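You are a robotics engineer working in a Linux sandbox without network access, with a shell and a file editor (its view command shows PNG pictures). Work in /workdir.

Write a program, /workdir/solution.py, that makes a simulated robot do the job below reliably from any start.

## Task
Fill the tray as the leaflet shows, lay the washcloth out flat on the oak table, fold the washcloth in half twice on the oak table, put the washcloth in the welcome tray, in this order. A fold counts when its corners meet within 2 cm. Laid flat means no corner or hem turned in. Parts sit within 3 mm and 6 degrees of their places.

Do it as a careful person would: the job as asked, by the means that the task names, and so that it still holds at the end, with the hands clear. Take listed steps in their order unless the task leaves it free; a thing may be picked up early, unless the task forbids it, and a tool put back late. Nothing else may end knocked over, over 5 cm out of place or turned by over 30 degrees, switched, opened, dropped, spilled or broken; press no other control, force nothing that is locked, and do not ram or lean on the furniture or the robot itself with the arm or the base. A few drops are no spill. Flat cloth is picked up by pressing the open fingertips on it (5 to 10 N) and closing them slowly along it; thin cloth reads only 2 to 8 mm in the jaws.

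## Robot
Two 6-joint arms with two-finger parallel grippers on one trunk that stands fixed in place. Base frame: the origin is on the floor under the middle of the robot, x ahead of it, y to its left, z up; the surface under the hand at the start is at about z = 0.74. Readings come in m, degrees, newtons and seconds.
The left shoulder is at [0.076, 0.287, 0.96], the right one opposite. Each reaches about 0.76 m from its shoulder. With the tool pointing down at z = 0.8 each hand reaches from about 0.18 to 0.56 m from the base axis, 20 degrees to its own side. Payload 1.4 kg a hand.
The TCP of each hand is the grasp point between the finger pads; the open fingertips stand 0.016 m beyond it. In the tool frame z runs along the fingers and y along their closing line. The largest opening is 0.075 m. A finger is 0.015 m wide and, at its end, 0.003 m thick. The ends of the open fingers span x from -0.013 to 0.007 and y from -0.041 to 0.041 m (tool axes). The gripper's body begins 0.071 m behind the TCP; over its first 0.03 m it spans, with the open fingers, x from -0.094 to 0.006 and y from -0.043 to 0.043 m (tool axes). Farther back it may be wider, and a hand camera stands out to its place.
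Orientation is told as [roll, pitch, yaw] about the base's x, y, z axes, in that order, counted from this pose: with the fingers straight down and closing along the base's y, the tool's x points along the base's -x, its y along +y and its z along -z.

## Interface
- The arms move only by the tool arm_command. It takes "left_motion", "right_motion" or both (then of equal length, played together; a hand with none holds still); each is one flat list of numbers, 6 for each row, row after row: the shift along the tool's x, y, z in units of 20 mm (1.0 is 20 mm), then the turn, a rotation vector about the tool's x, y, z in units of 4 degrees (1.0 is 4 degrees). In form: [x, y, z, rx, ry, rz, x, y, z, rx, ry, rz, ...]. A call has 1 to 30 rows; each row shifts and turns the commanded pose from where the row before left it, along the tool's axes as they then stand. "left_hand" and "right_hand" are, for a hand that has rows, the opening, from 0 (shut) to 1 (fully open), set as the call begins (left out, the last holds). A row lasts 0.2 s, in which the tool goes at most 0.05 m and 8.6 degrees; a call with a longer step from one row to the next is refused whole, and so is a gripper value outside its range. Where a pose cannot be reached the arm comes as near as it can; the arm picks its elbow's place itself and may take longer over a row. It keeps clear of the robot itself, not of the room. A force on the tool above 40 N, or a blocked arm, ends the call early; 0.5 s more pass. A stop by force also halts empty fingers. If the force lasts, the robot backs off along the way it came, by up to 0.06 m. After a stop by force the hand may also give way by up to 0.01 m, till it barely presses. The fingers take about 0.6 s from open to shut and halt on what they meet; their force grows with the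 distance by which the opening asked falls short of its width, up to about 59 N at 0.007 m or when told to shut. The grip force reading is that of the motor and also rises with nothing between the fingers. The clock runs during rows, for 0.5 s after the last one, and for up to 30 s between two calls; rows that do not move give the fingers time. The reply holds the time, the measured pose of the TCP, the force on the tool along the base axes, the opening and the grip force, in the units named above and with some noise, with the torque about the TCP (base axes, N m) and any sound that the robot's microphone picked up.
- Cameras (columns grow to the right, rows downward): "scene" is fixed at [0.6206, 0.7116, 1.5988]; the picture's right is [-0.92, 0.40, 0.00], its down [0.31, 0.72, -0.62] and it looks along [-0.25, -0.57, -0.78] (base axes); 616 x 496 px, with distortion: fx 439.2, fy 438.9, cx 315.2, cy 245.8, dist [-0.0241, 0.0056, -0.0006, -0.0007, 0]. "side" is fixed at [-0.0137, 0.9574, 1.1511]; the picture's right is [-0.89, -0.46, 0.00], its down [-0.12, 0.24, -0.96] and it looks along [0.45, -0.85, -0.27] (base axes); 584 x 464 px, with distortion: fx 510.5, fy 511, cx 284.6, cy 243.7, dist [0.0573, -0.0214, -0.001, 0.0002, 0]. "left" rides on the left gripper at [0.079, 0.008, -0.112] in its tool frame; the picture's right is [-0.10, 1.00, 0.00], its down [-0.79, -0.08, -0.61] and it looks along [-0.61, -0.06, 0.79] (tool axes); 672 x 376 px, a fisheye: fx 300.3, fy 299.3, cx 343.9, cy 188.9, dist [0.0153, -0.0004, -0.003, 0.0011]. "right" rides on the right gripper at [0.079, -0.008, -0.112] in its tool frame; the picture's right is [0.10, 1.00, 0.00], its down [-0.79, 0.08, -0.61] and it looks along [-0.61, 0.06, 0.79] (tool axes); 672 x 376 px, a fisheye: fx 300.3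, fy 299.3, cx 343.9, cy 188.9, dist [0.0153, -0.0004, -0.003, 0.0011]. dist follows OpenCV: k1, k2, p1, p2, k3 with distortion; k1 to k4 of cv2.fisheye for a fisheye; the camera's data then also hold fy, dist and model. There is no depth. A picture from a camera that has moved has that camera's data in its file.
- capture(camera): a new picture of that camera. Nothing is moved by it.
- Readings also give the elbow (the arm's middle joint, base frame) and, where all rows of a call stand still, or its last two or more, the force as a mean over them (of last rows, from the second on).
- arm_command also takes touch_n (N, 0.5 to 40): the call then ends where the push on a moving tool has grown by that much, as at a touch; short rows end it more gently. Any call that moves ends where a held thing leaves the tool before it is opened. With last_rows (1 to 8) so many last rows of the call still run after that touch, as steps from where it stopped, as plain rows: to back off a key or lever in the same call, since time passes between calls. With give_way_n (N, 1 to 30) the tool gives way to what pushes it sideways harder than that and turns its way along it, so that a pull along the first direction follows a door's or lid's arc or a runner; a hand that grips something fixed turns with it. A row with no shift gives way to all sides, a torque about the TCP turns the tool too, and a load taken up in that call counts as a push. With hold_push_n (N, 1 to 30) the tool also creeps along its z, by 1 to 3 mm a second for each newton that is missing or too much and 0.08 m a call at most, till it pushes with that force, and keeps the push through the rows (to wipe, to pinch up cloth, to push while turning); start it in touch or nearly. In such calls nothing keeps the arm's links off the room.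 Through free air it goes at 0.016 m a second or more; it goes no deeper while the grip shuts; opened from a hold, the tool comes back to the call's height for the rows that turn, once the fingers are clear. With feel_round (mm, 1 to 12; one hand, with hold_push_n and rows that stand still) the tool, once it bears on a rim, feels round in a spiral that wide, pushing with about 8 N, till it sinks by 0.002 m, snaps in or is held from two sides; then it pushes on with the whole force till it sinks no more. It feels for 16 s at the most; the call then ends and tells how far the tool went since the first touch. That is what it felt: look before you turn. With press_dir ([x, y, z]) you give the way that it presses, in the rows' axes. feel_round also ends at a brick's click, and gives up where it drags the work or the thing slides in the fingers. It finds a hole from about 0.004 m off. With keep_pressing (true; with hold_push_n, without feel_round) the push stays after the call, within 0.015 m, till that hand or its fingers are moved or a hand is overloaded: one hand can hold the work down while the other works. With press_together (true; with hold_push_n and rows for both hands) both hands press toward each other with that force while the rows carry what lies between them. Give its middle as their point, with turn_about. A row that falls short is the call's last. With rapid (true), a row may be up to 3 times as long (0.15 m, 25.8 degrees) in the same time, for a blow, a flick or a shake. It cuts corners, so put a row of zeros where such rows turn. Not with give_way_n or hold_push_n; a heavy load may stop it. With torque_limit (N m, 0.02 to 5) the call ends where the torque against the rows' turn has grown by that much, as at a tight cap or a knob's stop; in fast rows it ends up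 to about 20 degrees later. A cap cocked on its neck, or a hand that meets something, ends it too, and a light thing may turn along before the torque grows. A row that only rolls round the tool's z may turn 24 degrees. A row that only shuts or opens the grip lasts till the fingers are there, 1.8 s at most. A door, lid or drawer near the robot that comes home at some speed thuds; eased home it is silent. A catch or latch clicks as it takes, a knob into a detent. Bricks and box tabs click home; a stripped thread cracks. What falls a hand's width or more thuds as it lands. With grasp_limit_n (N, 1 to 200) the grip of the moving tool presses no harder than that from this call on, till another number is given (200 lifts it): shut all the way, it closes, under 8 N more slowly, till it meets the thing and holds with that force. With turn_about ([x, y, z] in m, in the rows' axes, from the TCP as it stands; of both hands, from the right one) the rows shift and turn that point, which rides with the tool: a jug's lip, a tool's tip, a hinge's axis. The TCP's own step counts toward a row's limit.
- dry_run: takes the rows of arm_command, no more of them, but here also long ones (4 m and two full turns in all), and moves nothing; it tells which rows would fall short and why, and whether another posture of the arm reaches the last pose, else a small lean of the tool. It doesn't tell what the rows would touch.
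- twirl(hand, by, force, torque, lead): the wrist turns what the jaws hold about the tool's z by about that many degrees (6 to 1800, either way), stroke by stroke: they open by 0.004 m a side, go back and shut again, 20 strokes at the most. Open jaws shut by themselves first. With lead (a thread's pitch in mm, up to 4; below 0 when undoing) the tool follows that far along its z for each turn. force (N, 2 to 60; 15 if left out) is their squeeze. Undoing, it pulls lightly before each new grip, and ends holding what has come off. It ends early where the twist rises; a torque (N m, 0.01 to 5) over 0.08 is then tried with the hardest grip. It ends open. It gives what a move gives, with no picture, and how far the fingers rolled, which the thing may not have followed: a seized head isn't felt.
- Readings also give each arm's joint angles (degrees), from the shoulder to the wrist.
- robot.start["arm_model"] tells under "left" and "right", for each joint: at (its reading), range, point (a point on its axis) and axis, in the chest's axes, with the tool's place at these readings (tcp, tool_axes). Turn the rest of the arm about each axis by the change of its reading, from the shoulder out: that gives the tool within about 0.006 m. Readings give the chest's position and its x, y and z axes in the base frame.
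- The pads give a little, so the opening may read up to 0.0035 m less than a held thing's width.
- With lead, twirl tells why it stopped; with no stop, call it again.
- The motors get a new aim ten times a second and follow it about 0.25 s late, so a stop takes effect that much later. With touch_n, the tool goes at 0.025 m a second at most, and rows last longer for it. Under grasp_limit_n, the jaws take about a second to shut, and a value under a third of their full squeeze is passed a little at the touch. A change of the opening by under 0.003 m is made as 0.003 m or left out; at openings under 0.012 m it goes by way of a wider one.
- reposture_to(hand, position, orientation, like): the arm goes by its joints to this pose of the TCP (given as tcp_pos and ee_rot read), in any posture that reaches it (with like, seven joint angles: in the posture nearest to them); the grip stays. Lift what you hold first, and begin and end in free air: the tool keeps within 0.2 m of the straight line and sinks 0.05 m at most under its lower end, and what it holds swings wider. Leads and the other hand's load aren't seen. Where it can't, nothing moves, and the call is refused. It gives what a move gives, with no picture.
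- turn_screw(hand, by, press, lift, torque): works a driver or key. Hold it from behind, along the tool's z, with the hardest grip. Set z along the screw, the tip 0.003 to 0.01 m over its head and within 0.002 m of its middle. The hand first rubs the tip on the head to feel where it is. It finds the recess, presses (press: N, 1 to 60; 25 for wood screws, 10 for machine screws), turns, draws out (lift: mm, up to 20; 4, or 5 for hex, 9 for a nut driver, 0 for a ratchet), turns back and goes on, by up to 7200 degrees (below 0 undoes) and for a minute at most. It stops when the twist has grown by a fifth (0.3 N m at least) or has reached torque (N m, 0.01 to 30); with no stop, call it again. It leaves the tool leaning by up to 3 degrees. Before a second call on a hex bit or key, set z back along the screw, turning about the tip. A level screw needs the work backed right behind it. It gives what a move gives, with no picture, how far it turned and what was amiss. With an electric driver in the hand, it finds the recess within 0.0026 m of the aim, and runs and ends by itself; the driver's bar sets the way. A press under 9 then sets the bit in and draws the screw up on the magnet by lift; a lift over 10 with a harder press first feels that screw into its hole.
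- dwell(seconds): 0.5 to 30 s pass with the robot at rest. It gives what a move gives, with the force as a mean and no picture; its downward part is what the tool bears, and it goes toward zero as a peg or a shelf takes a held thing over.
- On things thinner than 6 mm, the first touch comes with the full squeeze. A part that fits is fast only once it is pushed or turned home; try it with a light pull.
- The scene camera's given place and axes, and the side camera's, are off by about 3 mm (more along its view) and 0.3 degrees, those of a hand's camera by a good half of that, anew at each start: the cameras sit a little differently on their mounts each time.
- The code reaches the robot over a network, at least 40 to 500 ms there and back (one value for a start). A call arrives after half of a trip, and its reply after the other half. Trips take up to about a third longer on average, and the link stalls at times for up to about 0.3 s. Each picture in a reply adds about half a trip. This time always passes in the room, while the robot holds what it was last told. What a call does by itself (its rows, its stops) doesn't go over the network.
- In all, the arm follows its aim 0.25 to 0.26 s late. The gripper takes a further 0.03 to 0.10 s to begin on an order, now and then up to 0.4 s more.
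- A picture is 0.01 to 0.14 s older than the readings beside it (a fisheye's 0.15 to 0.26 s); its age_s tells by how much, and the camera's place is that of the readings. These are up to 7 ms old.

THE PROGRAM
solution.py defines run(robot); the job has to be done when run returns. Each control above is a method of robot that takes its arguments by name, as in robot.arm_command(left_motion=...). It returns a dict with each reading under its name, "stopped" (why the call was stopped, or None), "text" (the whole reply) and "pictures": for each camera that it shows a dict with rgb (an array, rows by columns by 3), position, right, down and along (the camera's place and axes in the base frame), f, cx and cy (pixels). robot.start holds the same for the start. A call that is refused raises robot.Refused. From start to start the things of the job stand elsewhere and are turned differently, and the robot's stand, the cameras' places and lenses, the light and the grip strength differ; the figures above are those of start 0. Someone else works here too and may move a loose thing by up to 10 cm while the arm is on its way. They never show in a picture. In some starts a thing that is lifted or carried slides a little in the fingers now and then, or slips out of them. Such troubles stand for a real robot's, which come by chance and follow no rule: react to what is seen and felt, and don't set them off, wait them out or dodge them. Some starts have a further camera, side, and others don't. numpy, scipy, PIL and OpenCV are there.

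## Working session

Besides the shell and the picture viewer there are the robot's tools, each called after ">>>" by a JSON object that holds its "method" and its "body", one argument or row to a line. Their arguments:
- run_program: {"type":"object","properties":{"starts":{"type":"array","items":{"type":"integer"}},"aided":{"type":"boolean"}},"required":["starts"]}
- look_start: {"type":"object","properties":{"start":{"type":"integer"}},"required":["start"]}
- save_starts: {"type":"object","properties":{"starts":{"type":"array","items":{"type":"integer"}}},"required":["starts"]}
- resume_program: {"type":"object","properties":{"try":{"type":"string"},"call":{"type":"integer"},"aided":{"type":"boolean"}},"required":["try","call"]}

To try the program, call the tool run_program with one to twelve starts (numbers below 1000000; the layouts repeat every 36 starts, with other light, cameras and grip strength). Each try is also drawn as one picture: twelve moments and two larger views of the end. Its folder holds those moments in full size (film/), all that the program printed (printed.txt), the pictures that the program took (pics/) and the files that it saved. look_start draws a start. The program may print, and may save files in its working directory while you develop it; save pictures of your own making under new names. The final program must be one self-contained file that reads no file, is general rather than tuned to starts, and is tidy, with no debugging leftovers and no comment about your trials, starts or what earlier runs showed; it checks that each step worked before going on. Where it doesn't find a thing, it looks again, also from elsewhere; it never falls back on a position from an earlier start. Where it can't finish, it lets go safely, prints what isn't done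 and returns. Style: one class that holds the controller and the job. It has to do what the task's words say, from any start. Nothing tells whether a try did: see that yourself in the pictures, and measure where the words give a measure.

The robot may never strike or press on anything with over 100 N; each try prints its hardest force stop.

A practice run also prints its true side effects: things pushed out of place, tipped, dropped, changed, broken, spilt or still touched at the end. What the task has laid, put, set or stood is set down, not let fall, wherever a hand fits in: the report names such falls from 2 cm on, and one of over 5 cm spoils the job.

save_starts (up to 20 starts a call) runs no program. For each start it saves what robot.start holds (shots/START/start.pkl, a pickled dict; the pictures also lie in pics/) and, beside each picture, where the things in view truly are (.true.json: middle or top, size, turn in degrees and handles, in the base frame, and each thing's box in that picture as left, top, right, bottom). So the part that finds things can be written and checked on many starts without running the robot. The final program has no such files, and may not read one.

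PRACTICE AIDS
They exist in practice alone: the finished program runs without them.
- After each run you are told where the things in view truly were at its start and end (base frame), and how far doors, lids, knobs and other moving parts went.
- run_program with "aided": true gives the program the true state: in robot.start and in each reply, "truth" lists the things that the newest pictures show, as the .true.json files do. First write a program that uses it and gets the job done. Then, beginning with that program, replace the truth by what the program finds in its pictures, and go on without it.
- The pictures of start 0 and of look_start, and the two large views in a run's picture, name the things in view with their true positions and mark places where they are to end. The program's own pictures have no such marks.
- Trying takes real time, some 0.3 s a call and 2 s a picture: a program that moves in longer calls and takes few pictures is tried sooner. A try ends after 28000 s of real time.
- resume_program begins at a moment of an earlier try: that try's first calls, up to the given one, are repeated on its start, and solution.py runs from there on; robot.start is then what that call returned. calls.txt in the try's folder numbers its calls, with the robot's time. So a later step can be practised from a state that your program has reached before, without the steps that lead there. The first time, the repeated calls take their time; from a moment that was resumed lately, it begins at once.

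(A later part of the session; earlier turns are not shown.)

>>> {"method": "run_program", "body": {
  "starts": [0,5],
  "aided": true
}}

```text
start 0: the program ran to its end; ended at 246 s after 132 calls; force stops 0; side effects: none; picture: runs/018_start0/film.png
truly, at the start (base frame, m): monoi flask middle [0.43, -0.341, 0.779], turned -104.0 degrees; lotion flask middle [0.261, -0.349, 0.779], turned 59.0 degrees; bath salts flask middle [0.318, -0.346, 0.779], turned 75.0 degrees; guest soap middle [0.608, -0.24, 0.752], turned -160.0 degrees; bud vase middle [0.591, -0.013, 0.764], turned -142.0 degrees; tiare flower middle [0.58, -0.112, 0.751], turned 138.0 degrees; washcloth middle [0.373, 0.149, 0.758], its own corners [[0.385, 0.245, 0.743], [0.411, 0.144, 0.743], [0.427, -0.003, 0.754], [0.255, 0.192, 0.743]], 38% lying open; oak table top [0.525, 0.375, 0.74], turned -90.0 degrees; welcome tray top [0.333, -0.175, 0.746], turned -90.0 degrees; welcome tray middle [0.38, -0.175, 0.751], turned -90.0 degrees; flower block middle [0.575, 0.055, 0.754], turned -90.0 degrees
truly, at the end (base frame, m): monoi flask middle [0.502, -0.105, 0.785], turned -76.0 degrees; lotion flask middle [0.21, -0.338, 0.755], turned 95.0 degrees; bath salts flask middle [0.318, -0.346, 0.779], turned 75.0 degrees; guest soap middle [0.608, -0.24, 0.752], turned -160.0 degrees; bud vase middle [0.591, -0.013, 0.764], turned -142.0 degrees; tiare flower middle [0.332, -0.217, 0.757], turned 19.0 degrees; washcloth middle [0.373, 0.149, 0.758], its own corners [[0.385, 0.245, 0.743], [0.411, 0.144, 0.743], [0.427, -0.003, 0.754], [0.255, 0.192, 0.743]], 38% lying open; oak table top [0.525, 0.375, 0.74], turned -90.0 degrees; welcome tray top [0.333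, -0.175, 0.746], turned -90.0 degrees; orange t-shirt middle [0.412, 0.599, 0.766], its own corners (two of the hem, then the upper outer ends) [[0.43, 0.591, 0.741], [0.396, 0.65, 0.741], [0.374, 0.686, 0.745], [0.479, 0.526, 0.741]], the middle of its top edge [0.412, 0.714, 0.741], 24% lying open; welcome tray middle [0.38, -0.175, 0.751], turned -90.0 degrees
Traceback (most recent call last):
  File "solution.py", line 1575, in run
    experiment(keeper)
    ~~~~~~~~~~^^^^^^^^
  File "solution.py", line 1625, in experiment
    H.fill_tray()
    ~~~~~~~~~~~^^
  File "solution.py", line 1428, in fill_tray
    self.fill(name)
    ~~~~~~~~~^^^^^^
  File "solution.py", line 1421, in fill
    raise RuntimeError(f"the {name} is not in its place")
RuntimeError: the pink flask is not in its place

cpu 25.0 t 245.7 calls 132

start 5: the program ran to its end; ended at 692 s after 464 calls; force stops 0; side effects: none; picture: runs/018_start5/film.png
truly, at the start (base frame, m): monoi flask middle [0.403, -0.437, 0.779], turned 129.0 degrees; lotion flask middle [0.49, -0.491, 0.779], turned 2.0 degrees; bath salts flask middle [0.331, -0.432, 0.779], turned -39.0 degrees; guest soap middle [0.68, -0.304, 0.752], turned 71.0 degrees; bud vase middle [0.564, -0.43, 0.764], turned -63.0 degrees; tiare flower middle [0.55, 0.136, 0.751], turned 125.0 degrees; washcloth middle [0.429, 0.045, 0.757], its own corners [[0.389, 0.137, 0.743], [0.462, 0.064, 0.743], [0.546, -0.052, 0.784], [0.302, 0.02, 0.743]], 38% lying open; oak table top [0.625, 0.275, 0.74], turned -90.0 degrees; welcome tray top [0.433, -0.275, 0.746], turned -90.0 degrees; welcome tray middle [0.48, -0.275, 0.751], turned -90.0 degrees
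truly, at the end (base frame, m): monoi flask middle [0.603, -0.206, 0.785], turned 159.0 degrees; lotion flask middle [0.602, -0.251, 0.785], turned 23.0 degrees; bath salts flask middle [0.601, -0.299, 0.785], turned -26.0 degrees; guest soap middle [0.373, -0.343, 0.758], turned 135.0 degrees; bud vase middle [0.602, -0.344, 0.77], turned 168.0 degrees; tiare flower middle [0.71, -0.306, 0.759], turned 101.0 degrees; washcloth middle [0.429, 0.045, 0.757], its own corners [[0.389, 0.137, 0.743], [0.462, 0.064, 0.743], [0.546, -0.052, 0.784], [0.302, 0.02, 0.743]], 38% lying open; oak table top [0.625, 0.275, 0.74], turned -90.0 degrees; welcome tray top [0.433, -0.274, 0.746], turned -90.0 degrees; welcome tray middle [0.48, -0.274, 0.751], turned -90.0 degrees; leaflet middle [0.832, -0.182, 0.873], turned -89.0 degrees; flower block middle [0.675, -0.045, 0.754], turned -90.0 degrees; orange t-shirt middle [0.512, 0.499, 0.766], its own corners (two of the hem, then the upper outer ends) [[0.53, 0.491, 0.741], [0.496, 0.549, 0.741], [0.474, 0.586, 0.745], [0.579, 0.426, 0.741]], the middle of its top edge [0.512, 0.614, 0.741], 24% lying open
Traceback (most recent call last):
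  File "solution.py", line 1575, in run
    experiment(keeper)
    ~~~~~~~~~~^^^^^^^^
  File "solution.py", line 1625, in experiment
    H.fill_tray()
    ~~~~~~~~~~~^^
  File "solution.py", line 1428, in fill_tray
    self.fill(name)
    ~~~~~~~~~^^^^^^
  File "solution.py", line 1421, in fill
    raise RuntimeError(f"the {name} is not in its place")
RuntimeError: the flower is not in its place

cpu 56.4 t 691.6 calls 464
```

```bash
cd /workdir; cut -c1-150 runs/018_start0/notes.txt | head -120
```

```text
[37 t=88] found ['yellow flask', 'pink flask', 'blue flask', 'vase', 'flower', 'soap', 'block']
[37 t=88] plan flower False right 2.45 pitch -25 yaw -76.52
[39 t=97]   track flower True [ 0.3 -2.2  0. ] err [ 0.9 -1.  -0.2]
[41 t=99]   track flower True [-0.1  2.2  0. ] err [ 0.7  1.2 -0.2]
[45 t=106]   track flower True [1.5 1.  0. ] err [ 2.5  2.  -1.2]
[49 t=114]   load [ 0.1 -0.1 -1. ] [-0.   1.  -0.1] w 5.6
[57 t=124]   track flower True [-1.7  2.4  0. ] err [ 0.3 -1.7  0.1]
[57 t=124] plan yellow flask True right 0.004235 pitch -25.04 yaw 19.41
[59 t=130]   track yellow flask True [-0.5 -0.5  0. ] err [-0.1  0.3  0.1]
[61 t=132]   track yellow flask True [ 0.5 -0.   0. ] err [0.3 0.3 0.1]
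[66 t=139]   track yellow flask True [ 0.9 -0.3  0. ] err [ 1.2 -1.   0.1]
[70 t=145]   load [ 0.9 -0.3  4.5] [ 0.2  5.7 -0.1] w 28.8
[73 t=147]   load [-0.2 -0.1  1.1] [ 0.2  0.6 -0.1] w 28.8
[79 t=155]   load [-0.1  0.2  0.2] [-0.2 -0.   0.1] w 28.8
[79 t=155] insert yellow flask 0.001 depth 0.004034 at [ 1.0946  0.8261 -4.0451]
[80 t=157] left -0.002925
[85 t=162] sits yellow flask 0.7568 [-1.0256  0.9134  0.7829] 1.789
[85 t=162] plan pink flask True right 0.8529 pitch -20.12 yaw -0.8608
[87 t=167]   track pink flask True [-0.9 -1.7  0. ] err [-0.7 -0.7  0.1]
[89 t=169]   track pink flask True [-0.1 -0.3  0. ] err [-0.8 -1.   0.1]
[92 t=173]   track pink flask True [-1.7 -0.5  0. ] err [-0.5 -1.6  0.1]
[95 t=178] the right arm was stopped on its way
[100 t=183] search pink flask
[104 t=192] the pink flask cannot be grasped
[104 t=192] search pink flask
[108 t=200] the pink flask cannot be grasped
[108 t=200] search pink flask
[112 t=213] the pink flask cannot be grasped
[112 t=213] search pink flask
[116 t=219] the pink flask cannot be grasped
[116 t=219] search pink flask
[120 t=225] the pink flask cannot be grasped
[120 t=225] search pink flask
[124 t=233] the pink flask cannot be grasped
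[124 t=233] search pink flask
[128 t=239] the pink flask cannot be grasped
[128 t=239] search pink flask
[132 t=246] the pink flask cannot be grasped
```

```bash
cd /workdir/dev; ls -la . src exp; wc -l src/*.py; cat build.py
```

```text
.:
total 348
drwxr-xr-x 5 agent agent   4096 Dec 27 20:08 .
drwxr-xr-x 8 agent agent   4096 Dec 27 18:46 ..
drwxr-xr-x 2 agent agent   4096 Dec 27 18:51 __pycache__
-rw-r--r-- 1 agent agent    430 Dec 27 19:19 build.py
-rw-r--r-- 1 agent agent 125116 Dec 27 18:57 calib.pkl
-rw-r--r-- 1 agent agent   3982 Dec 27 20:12 common.py
-rw-r--r-- 1 agent agent   6396 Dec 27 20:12 devtools.py
drwxr-xr-x 2 agent agent   4096 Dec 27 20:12 exp
-rw-r--r-- 1 agent agent  79973 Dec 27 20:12 job.py
-rw-r--r-- 1 agent agent   6593 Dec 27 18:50 kin.py
-rw-r--r-- 1 agent agent    732 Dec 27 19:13 sheet.py
drwxr-xr-x 2 agent agent   4096 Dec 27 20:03 src
-rw-r--r-- 1 agent agent    664 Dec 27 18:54 t1.py
-rw-r--r-- 1 agent agent   1163 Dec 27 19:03 t10.py
-rw-r--r-- 1 agent agent    527 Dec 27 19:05 t11.py
-rw-r--r-- 1 agent agent    763 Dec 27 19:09 t12.py
-rw-r--r-- 1 agent agent    876 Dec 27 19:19 t13.py
-rw-r--r-- 1 agent agent    718 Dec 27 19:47 t14.py
-rw-r--r-- 1 agent agent    467 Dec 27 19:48 t15.py
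-rw-r--r-- 1 agent agent   1188 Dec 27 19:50 t16.py
-rw-r--r-- 1 agent agent   1763 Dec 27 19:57 t17.py
-rw-r--r-- 1 agent agent   2605 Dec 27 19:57 t18.py
-rw-r--r-- 1 agent agent   1616 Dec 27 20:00 t19.py
-rw-r--r-- 1 agent agent    508 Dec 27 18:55 t2.py
-rw-r--r-- 1 agent agent   1309 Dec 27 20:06 t20.py
-rw-r--r-- 1 agent agent    654 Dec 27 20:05 t21.py
-rw-r--r-- 1 agent agent    747 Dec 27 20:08 t22.py
-rw-r--r-- 1 agent agent    996 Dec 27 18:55 t3.py
-rw-r--r-- 1 agent agent   2048 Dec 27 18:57 t4.py
-rw-r--r-- 1 agent agent   1779 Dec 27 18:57 t5.py
-rw-r--r-- 1 agent agent   1370 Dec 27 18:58 t6.py
-rw-r--r-- 1 agent agent    742 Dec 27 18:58 t7.py
-rw-r--r-- 1 agent agent   1835 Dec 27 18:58 t8.py
-rw-r--r-- 1 agent agent   1512 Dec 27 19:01 t9.py
-rw-r--r-- 1 agent agent   4012 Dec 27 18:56 trayfit.py
-rw-r--r-- 1 agent agent    448 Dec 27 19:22 zoom.py

exp:
total 56
drwxr-xr-x 2 agent agent 4096 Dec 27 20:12 .
drwxr-xr-x 5 agent agent 4096 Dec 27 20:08 ..
-rw-r--r-- 1 agent agent 1627 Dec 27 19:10 c1.py
-rw-r--r-- 1 agent agent 1491 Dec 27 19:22 c2.py
-rw-r--r-- 1 agent agent  901 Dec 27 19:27 c3.py
-rw-r--r-- 1 agent agent 1169 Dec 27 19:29 f1.py
-rw-r--r-- 1 agent agent 1985 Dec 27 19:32 f2.py
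-rw-r--r-- 1 agent agent 1502 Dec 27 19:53 i1.py
-rw-r--r-- 1 agent agent 1745 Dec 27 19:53 lib.py
-rw-r--r-- 1 agent agent 1019 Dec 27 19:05 look1.py
-rw-r--r-- 1 agent agent  848 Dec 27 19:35 p1.py
-rw-r--r-- 1 agent agent 1688 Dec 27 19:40 p2.py
-rw-r--r-- 1 agent agent  476 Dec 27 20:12 parts.py
-rw-r--r-- 1 agent agent  882 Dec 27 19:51 s1.py

src:
total 96
drwxr-xr-x 2 agent agent  4096 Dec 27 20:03 .
drwxr-xr-x 5 agent agent  4096 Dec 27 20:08 ..
-rw-r--r-- 1 agent agent  7118 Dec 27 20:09 a_head.py
-rw-r--r-- 1 agent agent 10951 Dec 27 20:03 b_arm.py
-rw-r--r-- 1 agent agent 15388 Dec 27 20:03 c_sight.py
-rw-r--r-- 1 agent agent 10717 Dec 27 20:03 d_plan.py
-rw-r--r-- 1 agent agent   890 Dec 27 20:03 e_reach.py
-rw-r--r-- 1 agent agent 11854 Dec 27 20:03 f_find.py
-rw-r--r-- 1 agent agent 23055 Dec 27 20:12 g_parts.py
  153 src/a_head.py
  200 src/b_arm.py
  259 src/c_sight.py
  192 src/d_plan.py
   13 src/e_reach.py
  191 src/f_find.py
  420 src/g_parts.py
 1428 total
import glob,sys
src=''.join(open(f).read() for f in sorted(glob.glob('/workdir/dev/src/*.py')))
open('/workdir/dev/job.py','w').write(src)
if len(sys.argv)>1:
    if sys.argv[1]!='final': src+='\n\n'+open('/workdir/dev/devtools.py').read()+'\n\n'+open('/workdir/dev/exp/lib.py').read()+'\n\n'+open('/workdir/dev/exp/'+sys.argv[1]+'.py').read()
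    open('/workdir/solution.py','w').write(src)
    compile(src,'solution.py','exec')
```

```bash
cd /workdir/dev; cat src/a_head.py src/b_arm.py
```

```text
"""Fill the welcome tray as its leaflet shows, then flatten, fold and stow the washcloth."""
import itertools

import cv2
import numpy as np
from scipy import ndimage, optimize
from scipy.spatial.transform import Rotation

HANDS = ("left", "right")
OTHER = {"left": "right", "right": "left"}
JOINTS = [0, 1, 3, 4, 5, 6]          # the six real joints among the seven readings
STIFFNESS = np.array([80.0, 80, 80, 10, 10, 10])  # of the joints, N m per radian
UP = np.array([0.0, 0.0, 1.0])
TABLE = 0.74                         # height of the table top
CLUTTER = 0.085                      # nothing loose on it stands higher
JAW = 0.075                          # largest opening
MOUNT_FRONT, MOUNT_TOP = 0.125, 0.9  # the plate that carries the arms
TIP = 0.016                          # fingertips beyond the TCP
RELEASE = 0.004                      # how far each finger opens to let a part go
SURE, FAIR = 0.45, 0.3               # how well an outline has to match when found and when followed

# The tray, in its own frame: origin under its middle, x toward the row of holes.
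TRAY_HALF = (0.150, 0.105)
TRAY_TOP = 0.022
BAY = (-0.047, 0.0965, 0.0987)       # x of the middle, half sizes
BAY_FLOOR = 0.006
RECESS = (0.0746, 0.0169, 0.0267)
HOLE_X, HOLE_R = 0.122, 0.0151
HOLE_Y = (0.0700, 0.0231, -0.0238, -0.0701)

# What an arm's readings may be off by: joint zeros, give under gravity, play, base and hand offsets.
FLAW_MEAN = np.r_[np.zeros(6), 0.001, 0.0003, 0.012, 0.012, 0.002, 0.001, 0, 0, -0.005, 0, -0.014, np.zeros(6)]
FLAW_SPREAD = np.r_[0.015, 0.015, 0.015, 0.045, 0.035, 0.04, 0.0003, 0.0005, 0.006, 0.006, 0.002, 0.001,
                    0.012, 0.005, 0.004, 0.005, 0.007, 0.0015, 0.0015, 0.002, 0.003, 0.003, 0.003]

# The hand's shape in its tool frame: points on a finger (y from its pad) and balls (x, y, z, radius).
FINGER = np.array([[0, 0, 0.016], [0, 0.003, 0.016], [0.007, 0.004, 0.009], [-0.013, 0.003, 0.007], [0.008, 0, -0.005],
                   [0.008, 0.007, -0.02], [-0.012, 0.006, -0.01], [-0.033, 0.005, -0.02], [-0.033, 0, -0.02],
                   [0.009, 0.016, -0.043], [-0.02, 0.01, -0.04], [-0.05, 0.008, -0.043], [0.01, 0.026, -0.066],
                   [-0.03, 0.02, -0.066], [-0.07, 0.015, -0.066]])
BALLS = np.array([[x, y, -0.089, 0.02] for x in (-0.076, -0.044, -0.012) for y in (-0.025, 0, 0.025)]
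                 + [[-0.044, 0, -0.13, 0.035], [-0.044, 0, -0.17, 0.042], [0.01, 0, -0.125, 0.012],
                    [0.045, 0, -0.125, 0.012], [0.09, 0, -0.122, 0.025]])


def turn(vector):
    """Rotation matrix (or matrices) of a rotation vector in radians."""
    return Rotation.from_rotvec(vector).as_matrix()


def twist(matrix):
    """Rotation vector of a rotation matrix."""
    return Rotation.from_matrix(matrix).as_rotvec()


def facing(yaw, pitch=0.0, roll=0.0):
    """Tool axes for angles in degrees; a pitch below zero points the fingers forward."""
    angles = np.stack(np.broadcast_arrays(roll, pitch, yaw), -1)
    return Rotation.from_euler("xyz", angles, degrees=True).as_matrix() * [-1, 1, -1]


def unit(vector):
    vector = np.asarray(vector, float)
    return vector / (np.linalg.norm(vector, axis=-1, keepdims=True) + 1e-12)


def size(vector):
    return np.linalg.norm(vector, axis=-1)


def heading(vector):
    """Direction of a vector in the table's plane, in degrees."""
    return np.degrees(np.arctan2(vector[1], vector[0]))


def toward(degrees):
    """Level unit vector of a heading."""
    angle = np.radians(degrees)
    return np.stack([np.cos(angle), np.sin(angle), 0 * angle], -1)


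def wrap(degrees, period=360):
    return (degrees + period / 2) % period - period / 2


def spot(xy, z):
    return np.array([xy[0], xy[1], z])


def ramp(value, low, high):
    return np.clip((value - low) / (high - low), 0, 1)


def shape(profile, balls, grip, square=False, crown=None):
    """A mesh of stacked rings from rows (z, half length, half width, tinted up to the next row), all in mm.

    balls cover the part; grip is the height at which it is held; crown is the radius and the heights of an
    untinted head that may hide the rest.
    """
    rows = np.concatenate([np.linspace(a, [*b[:3], a[3]], int(size(np.subtract(a, b)[:3]) / 6) + 1, endpoint=False)
                           for a, b in zip(profile, profile[1:])] + [profile[-1:]])
    circle = toward(np.arange(32) * 11.25)
    ring = np.clip(circle * 2 ** 0.5, -1, 1) if square else circle
    mesh = ring * rows[:, None, [1, 2, 0]] + rows[:, :1, None] * UP
    head = None if crown is None else np.concatenate([circle * crown[0] + z * UP for z in crown[1:]]) / 1000
    return dict(mesh=mesh / 1000, tinted=rows[:-1, 3] > 0, balls=np.array(balls) / 1000, grip=grip / 1000,
                crown=head, square=square)


FLASK = shape([(0, 0, 0, 1), (0, 12.5, 12.5, 1), (3, 15, 15, 1), (22, 15, 15, 0), (47, 15, 15, 1), (56, 15, 15, 1),
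               (61, 12.8, 12.8, 1), (64, 9.5, 9.5, 0)],
              [(0, 0, 12, 15), (0, 0, 30, 15), (0, 0, 48, 15), (0, 0, 69, 10)], 48, crown=(9.5, 64, 78))
VASE = shape([(0, 0, 0, 1), (0, 12.5, 12.5, 1), (3, 15, 15, 1), (48, 15, 15, 1), (48, 0, 0, 1)],
             [(0, 0, 12, 15), (0, 0, 34, 15)], 37)
FLOWER = shape([(0, 0, 0, 1), (0, 2.5, 2.5, 1), (51, 2.5, 2.5, 1), (54, 5.5, 5.5, 1), (62, 5.5, 5.5, 0)],
               [(0, 0, 5, 4), (0, 0, 20, 4), (0, 0, 35, 4), (0, 0, 60, 20)], 64, crown=(18, 62, 66))
SOAP = shape([(0, 0, 0, 1), (0, 23.5, 13.5, 1), (2.5, 25.7, 15.7, 1), (21.5, 25.7, 15.7, 1), (24, 23.5, 13.5, 1), (24, 0, 0, 1)],
             [(-11, 0, 8, 18), (11, 0, 8, 18)], 17, square=True)
BLOCK = shape([(0, 0, 0, 1), (0, 22, 22, 1), (28, 22, 22, 1), (28, 0, 0, 1)],
              [(x, y, 14, 14) for x in (-10, 10) for y in (-10, 10)], 20, square=True)

# Each part with the mix of redness, blueness and brightness that sets it off, and its seat in the tray.
PARTS = {
    "yellow flask": dict(FLASK, mix=(-0.5, -1, 0), seat=(HOLE_X, HOLE_Y[0], BAY_FLOOR)),
    "pink flask": dict(FLASK, mix=(1, 1, 0), seat=(HOLE_X, HOLE_Y[1], BAY_FLOOR)),
    "blue flask": dict(FLASK, mix=(-1, 0.6, -0.2), seat=(HOLE_X, HOLE_Y[2], BAY_FLOOR)),
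    "vase": dict(VASE, mix=(-0.8, 0, -0.6), seat=(HOLE_X, HOLE_Y[3], BAY_FLOOR)),
    "flower": dict(FLOWER, mix=(-1, -0.4, 0), seat=(HOLE_X, HOLE_Y[3], BAY_FLOOR + 0.004)),
    "soap": dict(SOAP, mix=(-1.5, -1, 0), seat=(RECESS[0], 0, 0.012)),
    "block": dict(BLOCK, mix=None),
}


class Housekeeper:
    """Controller of the two arms, their sight, and the job."""

    def __init__(self, robot):
        self.robot = robot
        self.now = robot.start
        self.arm = {h: self.read_arm(h) for h in HANDS}
        self.flaw = {h: FLAW_MEAN.copy() for h in HANDS}
        self.aim = {h: self.reading(h) for h in HANDS}
        self.mount = {h: self.read_mount(h) for h in HANDS}
        self.dice = np.random.default_rng(0)
        self.last_moved = None
        self.busy = set()
        self.backdrop = 1.0
        self.tray = None
        self.sightings = []
        self.things = {}
        self.oak = {}
        self.seated = []
        self.load = None

    # ------------------------------------------------------------------ kinematics

    def read_arm(self, hand):
        """Link lengths and joint ranges from the robot's description of an arm."""
        model = self.robot.start["arm_model"][hand]
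        chest = np.array(self.robot.start["chest position"])
        at = np.radians(model["at"])[JOINTS]
        point = np.array(model["point"])[JOINTS] + chest
        roll_axis = unit(model["axis"][6])
        wrist = point[5] + roll_axis * ((point[4] - point[5]) @ roll_axis)
        forearm = point[3] - point[2]
        return dict(
            side=1 if hand == "right" else -1, range=np.radians(model["range"])[JOINTS],
            base=spot(point[0], point[1, 2]), lead=size(point[1, :2] - point[0, :2]),
            upper=size(point[2] - point[1]), fore=size(forearm), link=size(wrist - point[3]),
            kink=at[1] + at[2] - np.arctan2(size(forearm[:2]), forearm[2]),
            wrist=np.array(model["tool_axes"]) @ (wrist - chest - model["tcp"]))

    def read_mount(self, hand):
        """Place and axes of a hand's camera in its tool frame."""
        picture = self.robot.start["pictures"][hand]
        place, axes = self.reading(hand)
        return axes.T @ (picture["position"] - place), axes.T @ self.given_axes(picture)

    def reading(self, hand):
        roll, pitch, yaw = self.now[hand + "_ee_rot"]
        return np.array(self.now[hand + "_tcp_pos"]), facing(yaw, pitch, roll)

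    def chain(self, hand, q):
        """Tool place, tool axes and the points shoulder, elbow, forearm's end and wrist."""
        arm = self.arm[hand]
        q = np.moveaxis(np.asarray(q), -1, 0)[..., None]
        swing = np.degrees(arm["side"] * q[0, ..., 0])
        out, across = toward(swing), toward(swing + 90)
        slope = q[1] + q[2] + q[3]
        shoulder = arm["base"] + arm["lead"] * out
        elbow = shoulder + arm["upper"] * (np.sin(q[1]) * out + np.cos(q[1]) * UP)
        bend = q[1] + q[2] - arm["kink"]
        end = elbow + arm["fore"] * (np.sin(bend) * out + np.cos(bend) * UP)
        link = np.sin(slope) * out + np.cos(slope) * UP
        back = np.cos(slope) * out - np.sin(slope) * UP
        lean, roll = arm["side"] * (np.pi / 2 - q[4]), arm["side"] * q[5]
        beside = np.cos(lean) * across - np.sin(lean) * link
        axes = np.stack([np.cos(roll) * back + np.sin(roll) * beside, np.cos(roll) * beside - np.sin(roll) * back,
                         np.cos(lean) * link + np.sin(lean) * across], -1)
        wrist = end + arm["link"] * link
        return wrist - axes @ arm["wrist"], axes, (shoulder, elbow, end, wrist), (out, across, back)

    def solve(self, hand, place, axes):
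        """Joint angles for tool poses; the elbow is left straight where a pose is too far."""
        arm = self.arm[hand]
        reach = place + axes @ arm["wrist"] - arm["base"]
        swing = np.arctan2(reach[..., 1], reach[..., 0])
        out, across = toward(np.degrees(swing)), toward(np.degrees(swing) + 90)
        along = axes[..., 2]
        slope = np.arctan2((along * out).sum(-1), along[..., 2]) % (2 * np.pi)
        r = size(reach[..., :2]) - arm["lead"] - arm["link"] * np.sin(slope)
        z = reach[..., 2] - arm["link"] * np.cos(slope)
        upper, fore = arm["upper"], arm["fore"]
        bend = np.arccos(np.clip((r * r + z * z - upper ** 2 - fore ** 2) / (2 * upper * fore), -1, 1))
        lift = np.arctan2(r, z) - np.arctan2(fore * np.sin(bend), upper + fore * np.cos(bend))
        ahead = np.sin(slope)[..., None] * UP - np.cos(slope)[..., None] * out
        lean = np.arcsin(np.clip((along * across).sum(-1), -1, 1))
        roll = np.arctan2((axes[..., 1] * ahead).sum(-1), -(axes[..., 0] * ahead).sum(-1))
        side = arm["side"]
        return np.stack([side * swing, lift, bend + arm["kink"], slope - lift - bend - arm["kink"],
                         np.pi / 2 - side * lean, side * roll], -1)

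    def slack(self, hand, q):
        """Degrees to the nearest joint limit or to a straight elbow."""
        arm = self.arm[hand]
        room = np.minimum(q - arm["range"][:, 0], arm["range"][:, 1] - q).min(-1)
        return np.degrees(np.minimum(room, (q[..., 2] - arm["kink"] - 0.1) / 2))

    def give(self, hand, q, flaw):
        """How far each joint truly stands from its reading."""
        place, axes, (shoulder, elbow, end, wrist), (out, across, back) = self.chain(hand, q)
        grip = place + axes @ [-0.035, 0, -0.1]
        masses = [(1.47, (shoulder + elbow) / 2), (0.98, (elbow + end) / 2), (0.87, (end + 3 * wrist) / 4), (0.75, grip)]
        load = [9.8 * sum(m * ((c - pivot) * out).sum(-1) for m, c in masses[k:])
                for k, pivot in enumerate((shoulder, elbow, end))]
        load.append(self.arm[hand]["side"] * (back * np.cross(grip - wrist, -7.35 * UP)).sum(-1))
        load = np.stack(load, -1)
        error = np.zeros(np.shape(q)) + flaw[:6]
        error[..., 1:5] += flaw[6:10] * load
        error[..., 3:5] += flaw[10:12] * np.tanh(load[..., 2:] / 0.05)
        return error

    def true_pose(self, hand, q, flaw=None):
        """Where the tool truly is at these joint readings."""
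        flaw = self.flaw[hand] if flaw is None else flaw
        place, axes = self.chain(hand, q + self.give(hand, q, flaw))[:2]
        base, tilt = self.arm[hand]["base"], turn([flaw[15], flaw[16], 0])
        return (place + axes @ flaw[17:20] - base) @ tilt.T + base + flaw[12:15], tilt @ axes @ turn(flaw[20:23])

    def joints_for(self, hand, place, axes):
        """Joint readings at which the tool truly has this pose."""
        flaw = self.flaw[hand]
        base, tilt = self.arm[hand]["base"], turn([flaw[15], flaw[16], 0])
        axes = tilt.T @ axes @ turn(flaw[20:23]).T
        q = self.solve(hand, (place - base - flaw[12:15]) @ tilt + base - axes @ flaw[17:20], axes)
        readings = q - self.give(hand, q - flaw[:6], flaw)
        straight = q[..., 2] < self.arm[hand]["kink"] + 0.02
        readings[..., 2] = np.where(straight, self.arm[hand]["kink"], readings[..., 2])
        return readings

    def joints(self, hand):
        return self.solve(hand, *self.reading(hand))

    def pose(self, hand):
        """True pose of the tool now."""
        return self.true_pose(hand, self.joints(hand))

    def goal(self, hand):
        """True pose that the tool is commanded to."""
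        return self.true_pose(hand, self.solve(hand, *self.aim[hand]))

    def width(self, hand):
        return self.now[hand + "_gripper_width"]

    # ------------------------------------------------------------------ motion

    def play(self, tracks, grip=None, **options):
        """Run joint tracks of one or both hands as rows; returns why it stopped early, if it did."""
        count = max(len(track) for track in tracks.values())
        poses = {}
        for hand, track in tracks.items():
            self.last_moved = hand
            track = np.concatenate([track] + [track[-1:]] * (count - len(track)))
            if self.slack(hand, track[-1]) < 0:
                raise RuntimeError(f"a pose is beyond the {hand} arm")
            poses[hand] = list(zip(*self.chain(hand, track)[:2]))
        for hand, width in (grip or {}).items():
            options[hand + "_hand"] = float(np.clip(width / JAW, 0, 1))
        for first in range(0, count, 30):
            for hand in tracks:
                rows = []
                for place, axes in poses[hand][first:first + 30]:
                    was, old = self.aim[hand]
                    rows += [*(old.T @ (place - was) / 0.02), *(np.degrees(twist(old.T @ axes)) / 4)]
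                    self.aim[hand] = place, axes
                options[hand + "_motion"] = [round(float(value), 5) for value in rows]
            self.now = self.robot.arm_command(**options)
            why = self.now["stopped"] or next((text for key, text in self.now.items() if "out of reach" in key), None)
            for hand in tracks:
                if why:
                    self.aim[hand] = self.reading(hand)
            if why:
                return why
        return None

    def lines(self, paths, step=0.03):
        """Joint tracks that take one or both tools, in step, on straight lines through true poses."""
        was = {hand: self.goal(hand) for hand in paths}
        tracks = {hand: [] for hand in paths}
        for leg in zip(*paths.values()):
            shifts = {hand: (np.asarray(place, float) - was[hand][0], twist(was[hand][1].T @ (was[hand][1] if axes is None else axes)))
                      for hand, (place, axes) in zip(paths, leg)}
            count = max(max(size(shift) / step, np.degrees(size(spin)) / min(7.5, 400 * step)) for shift, spin in shifts.values())
            share = np.linspace(0, 1, int(count) + 2)[1:, None]
            for hand, (shift, spin) in shifts.items():
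                places, turns = was[hand][0] + share * shift, was[hand][1] @ turn(share * spin)
                tracks[hand].append(self.joints_for(hand, places, turns))
                was[hand] = places[-1], turns[-1]
        return {hand: np.concatenate(track) for hand, track in tracks.items()}

    def glide(self, paths, step=0.03, grip=None, rest=0, **options):
        """Straight moves of one or both tools through lists of true poses."""
        tracks = self.lines(paths, step)
        for hand, track in tracks.items():
            if self.slack(hand, track).min() < 0:
                raise RuntimeError(f"a straight move is beyond the {hand} arm")
            tracks[hand] = np.concatenate([track] + [track[-1:]] * rest)
        return self.play(tracks, None if grip is None else dict.fromkeys(paths, grip), **options)

    def move(self, hand, place, axes=None, step=0.03, **options):
        return self.glide({hand: [(place, axes)]}, step, **options)

    def hold_still(self, hands, rows=1, width=None, **options):
        """Rows without a move, for the jaws or for pressing."""
        tracks = {hand: np.array([self.solve(hand, *self.aim[hand])] * rows) for hand in hands}
        return self.play(tracks, None if width is None else dict.fromkeys(hands, width), **options)

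    def settle(self, hand, place, axes, within=0.0007, tries=5):
        """Shift the command until the tool is read to be at a place in spite of the joints' friction."""
        for _ in range(tries):
            miss = place - self.pose(hand)[0]
            if size(miss[:2]) < within and abs(miss[2]) < 2.5 * within:
                return
            aim = self.goal(hand)[0]
            if size(aim + miss - place) > 0.012:
                return
            self.steer(hand, [(aim + 0.4 * miss, axes), (aim + 0.8 * miss, axes)])

    def steer(self, hand, path, step=0.03, **options):
        """Straight moves of one tool, which nothing is expected to stop."""
        why = self.glide({hand: path}, step, **options)
        if why:
            raise RuntimeError(f"the {hand} arm was stopped: {why}")
```

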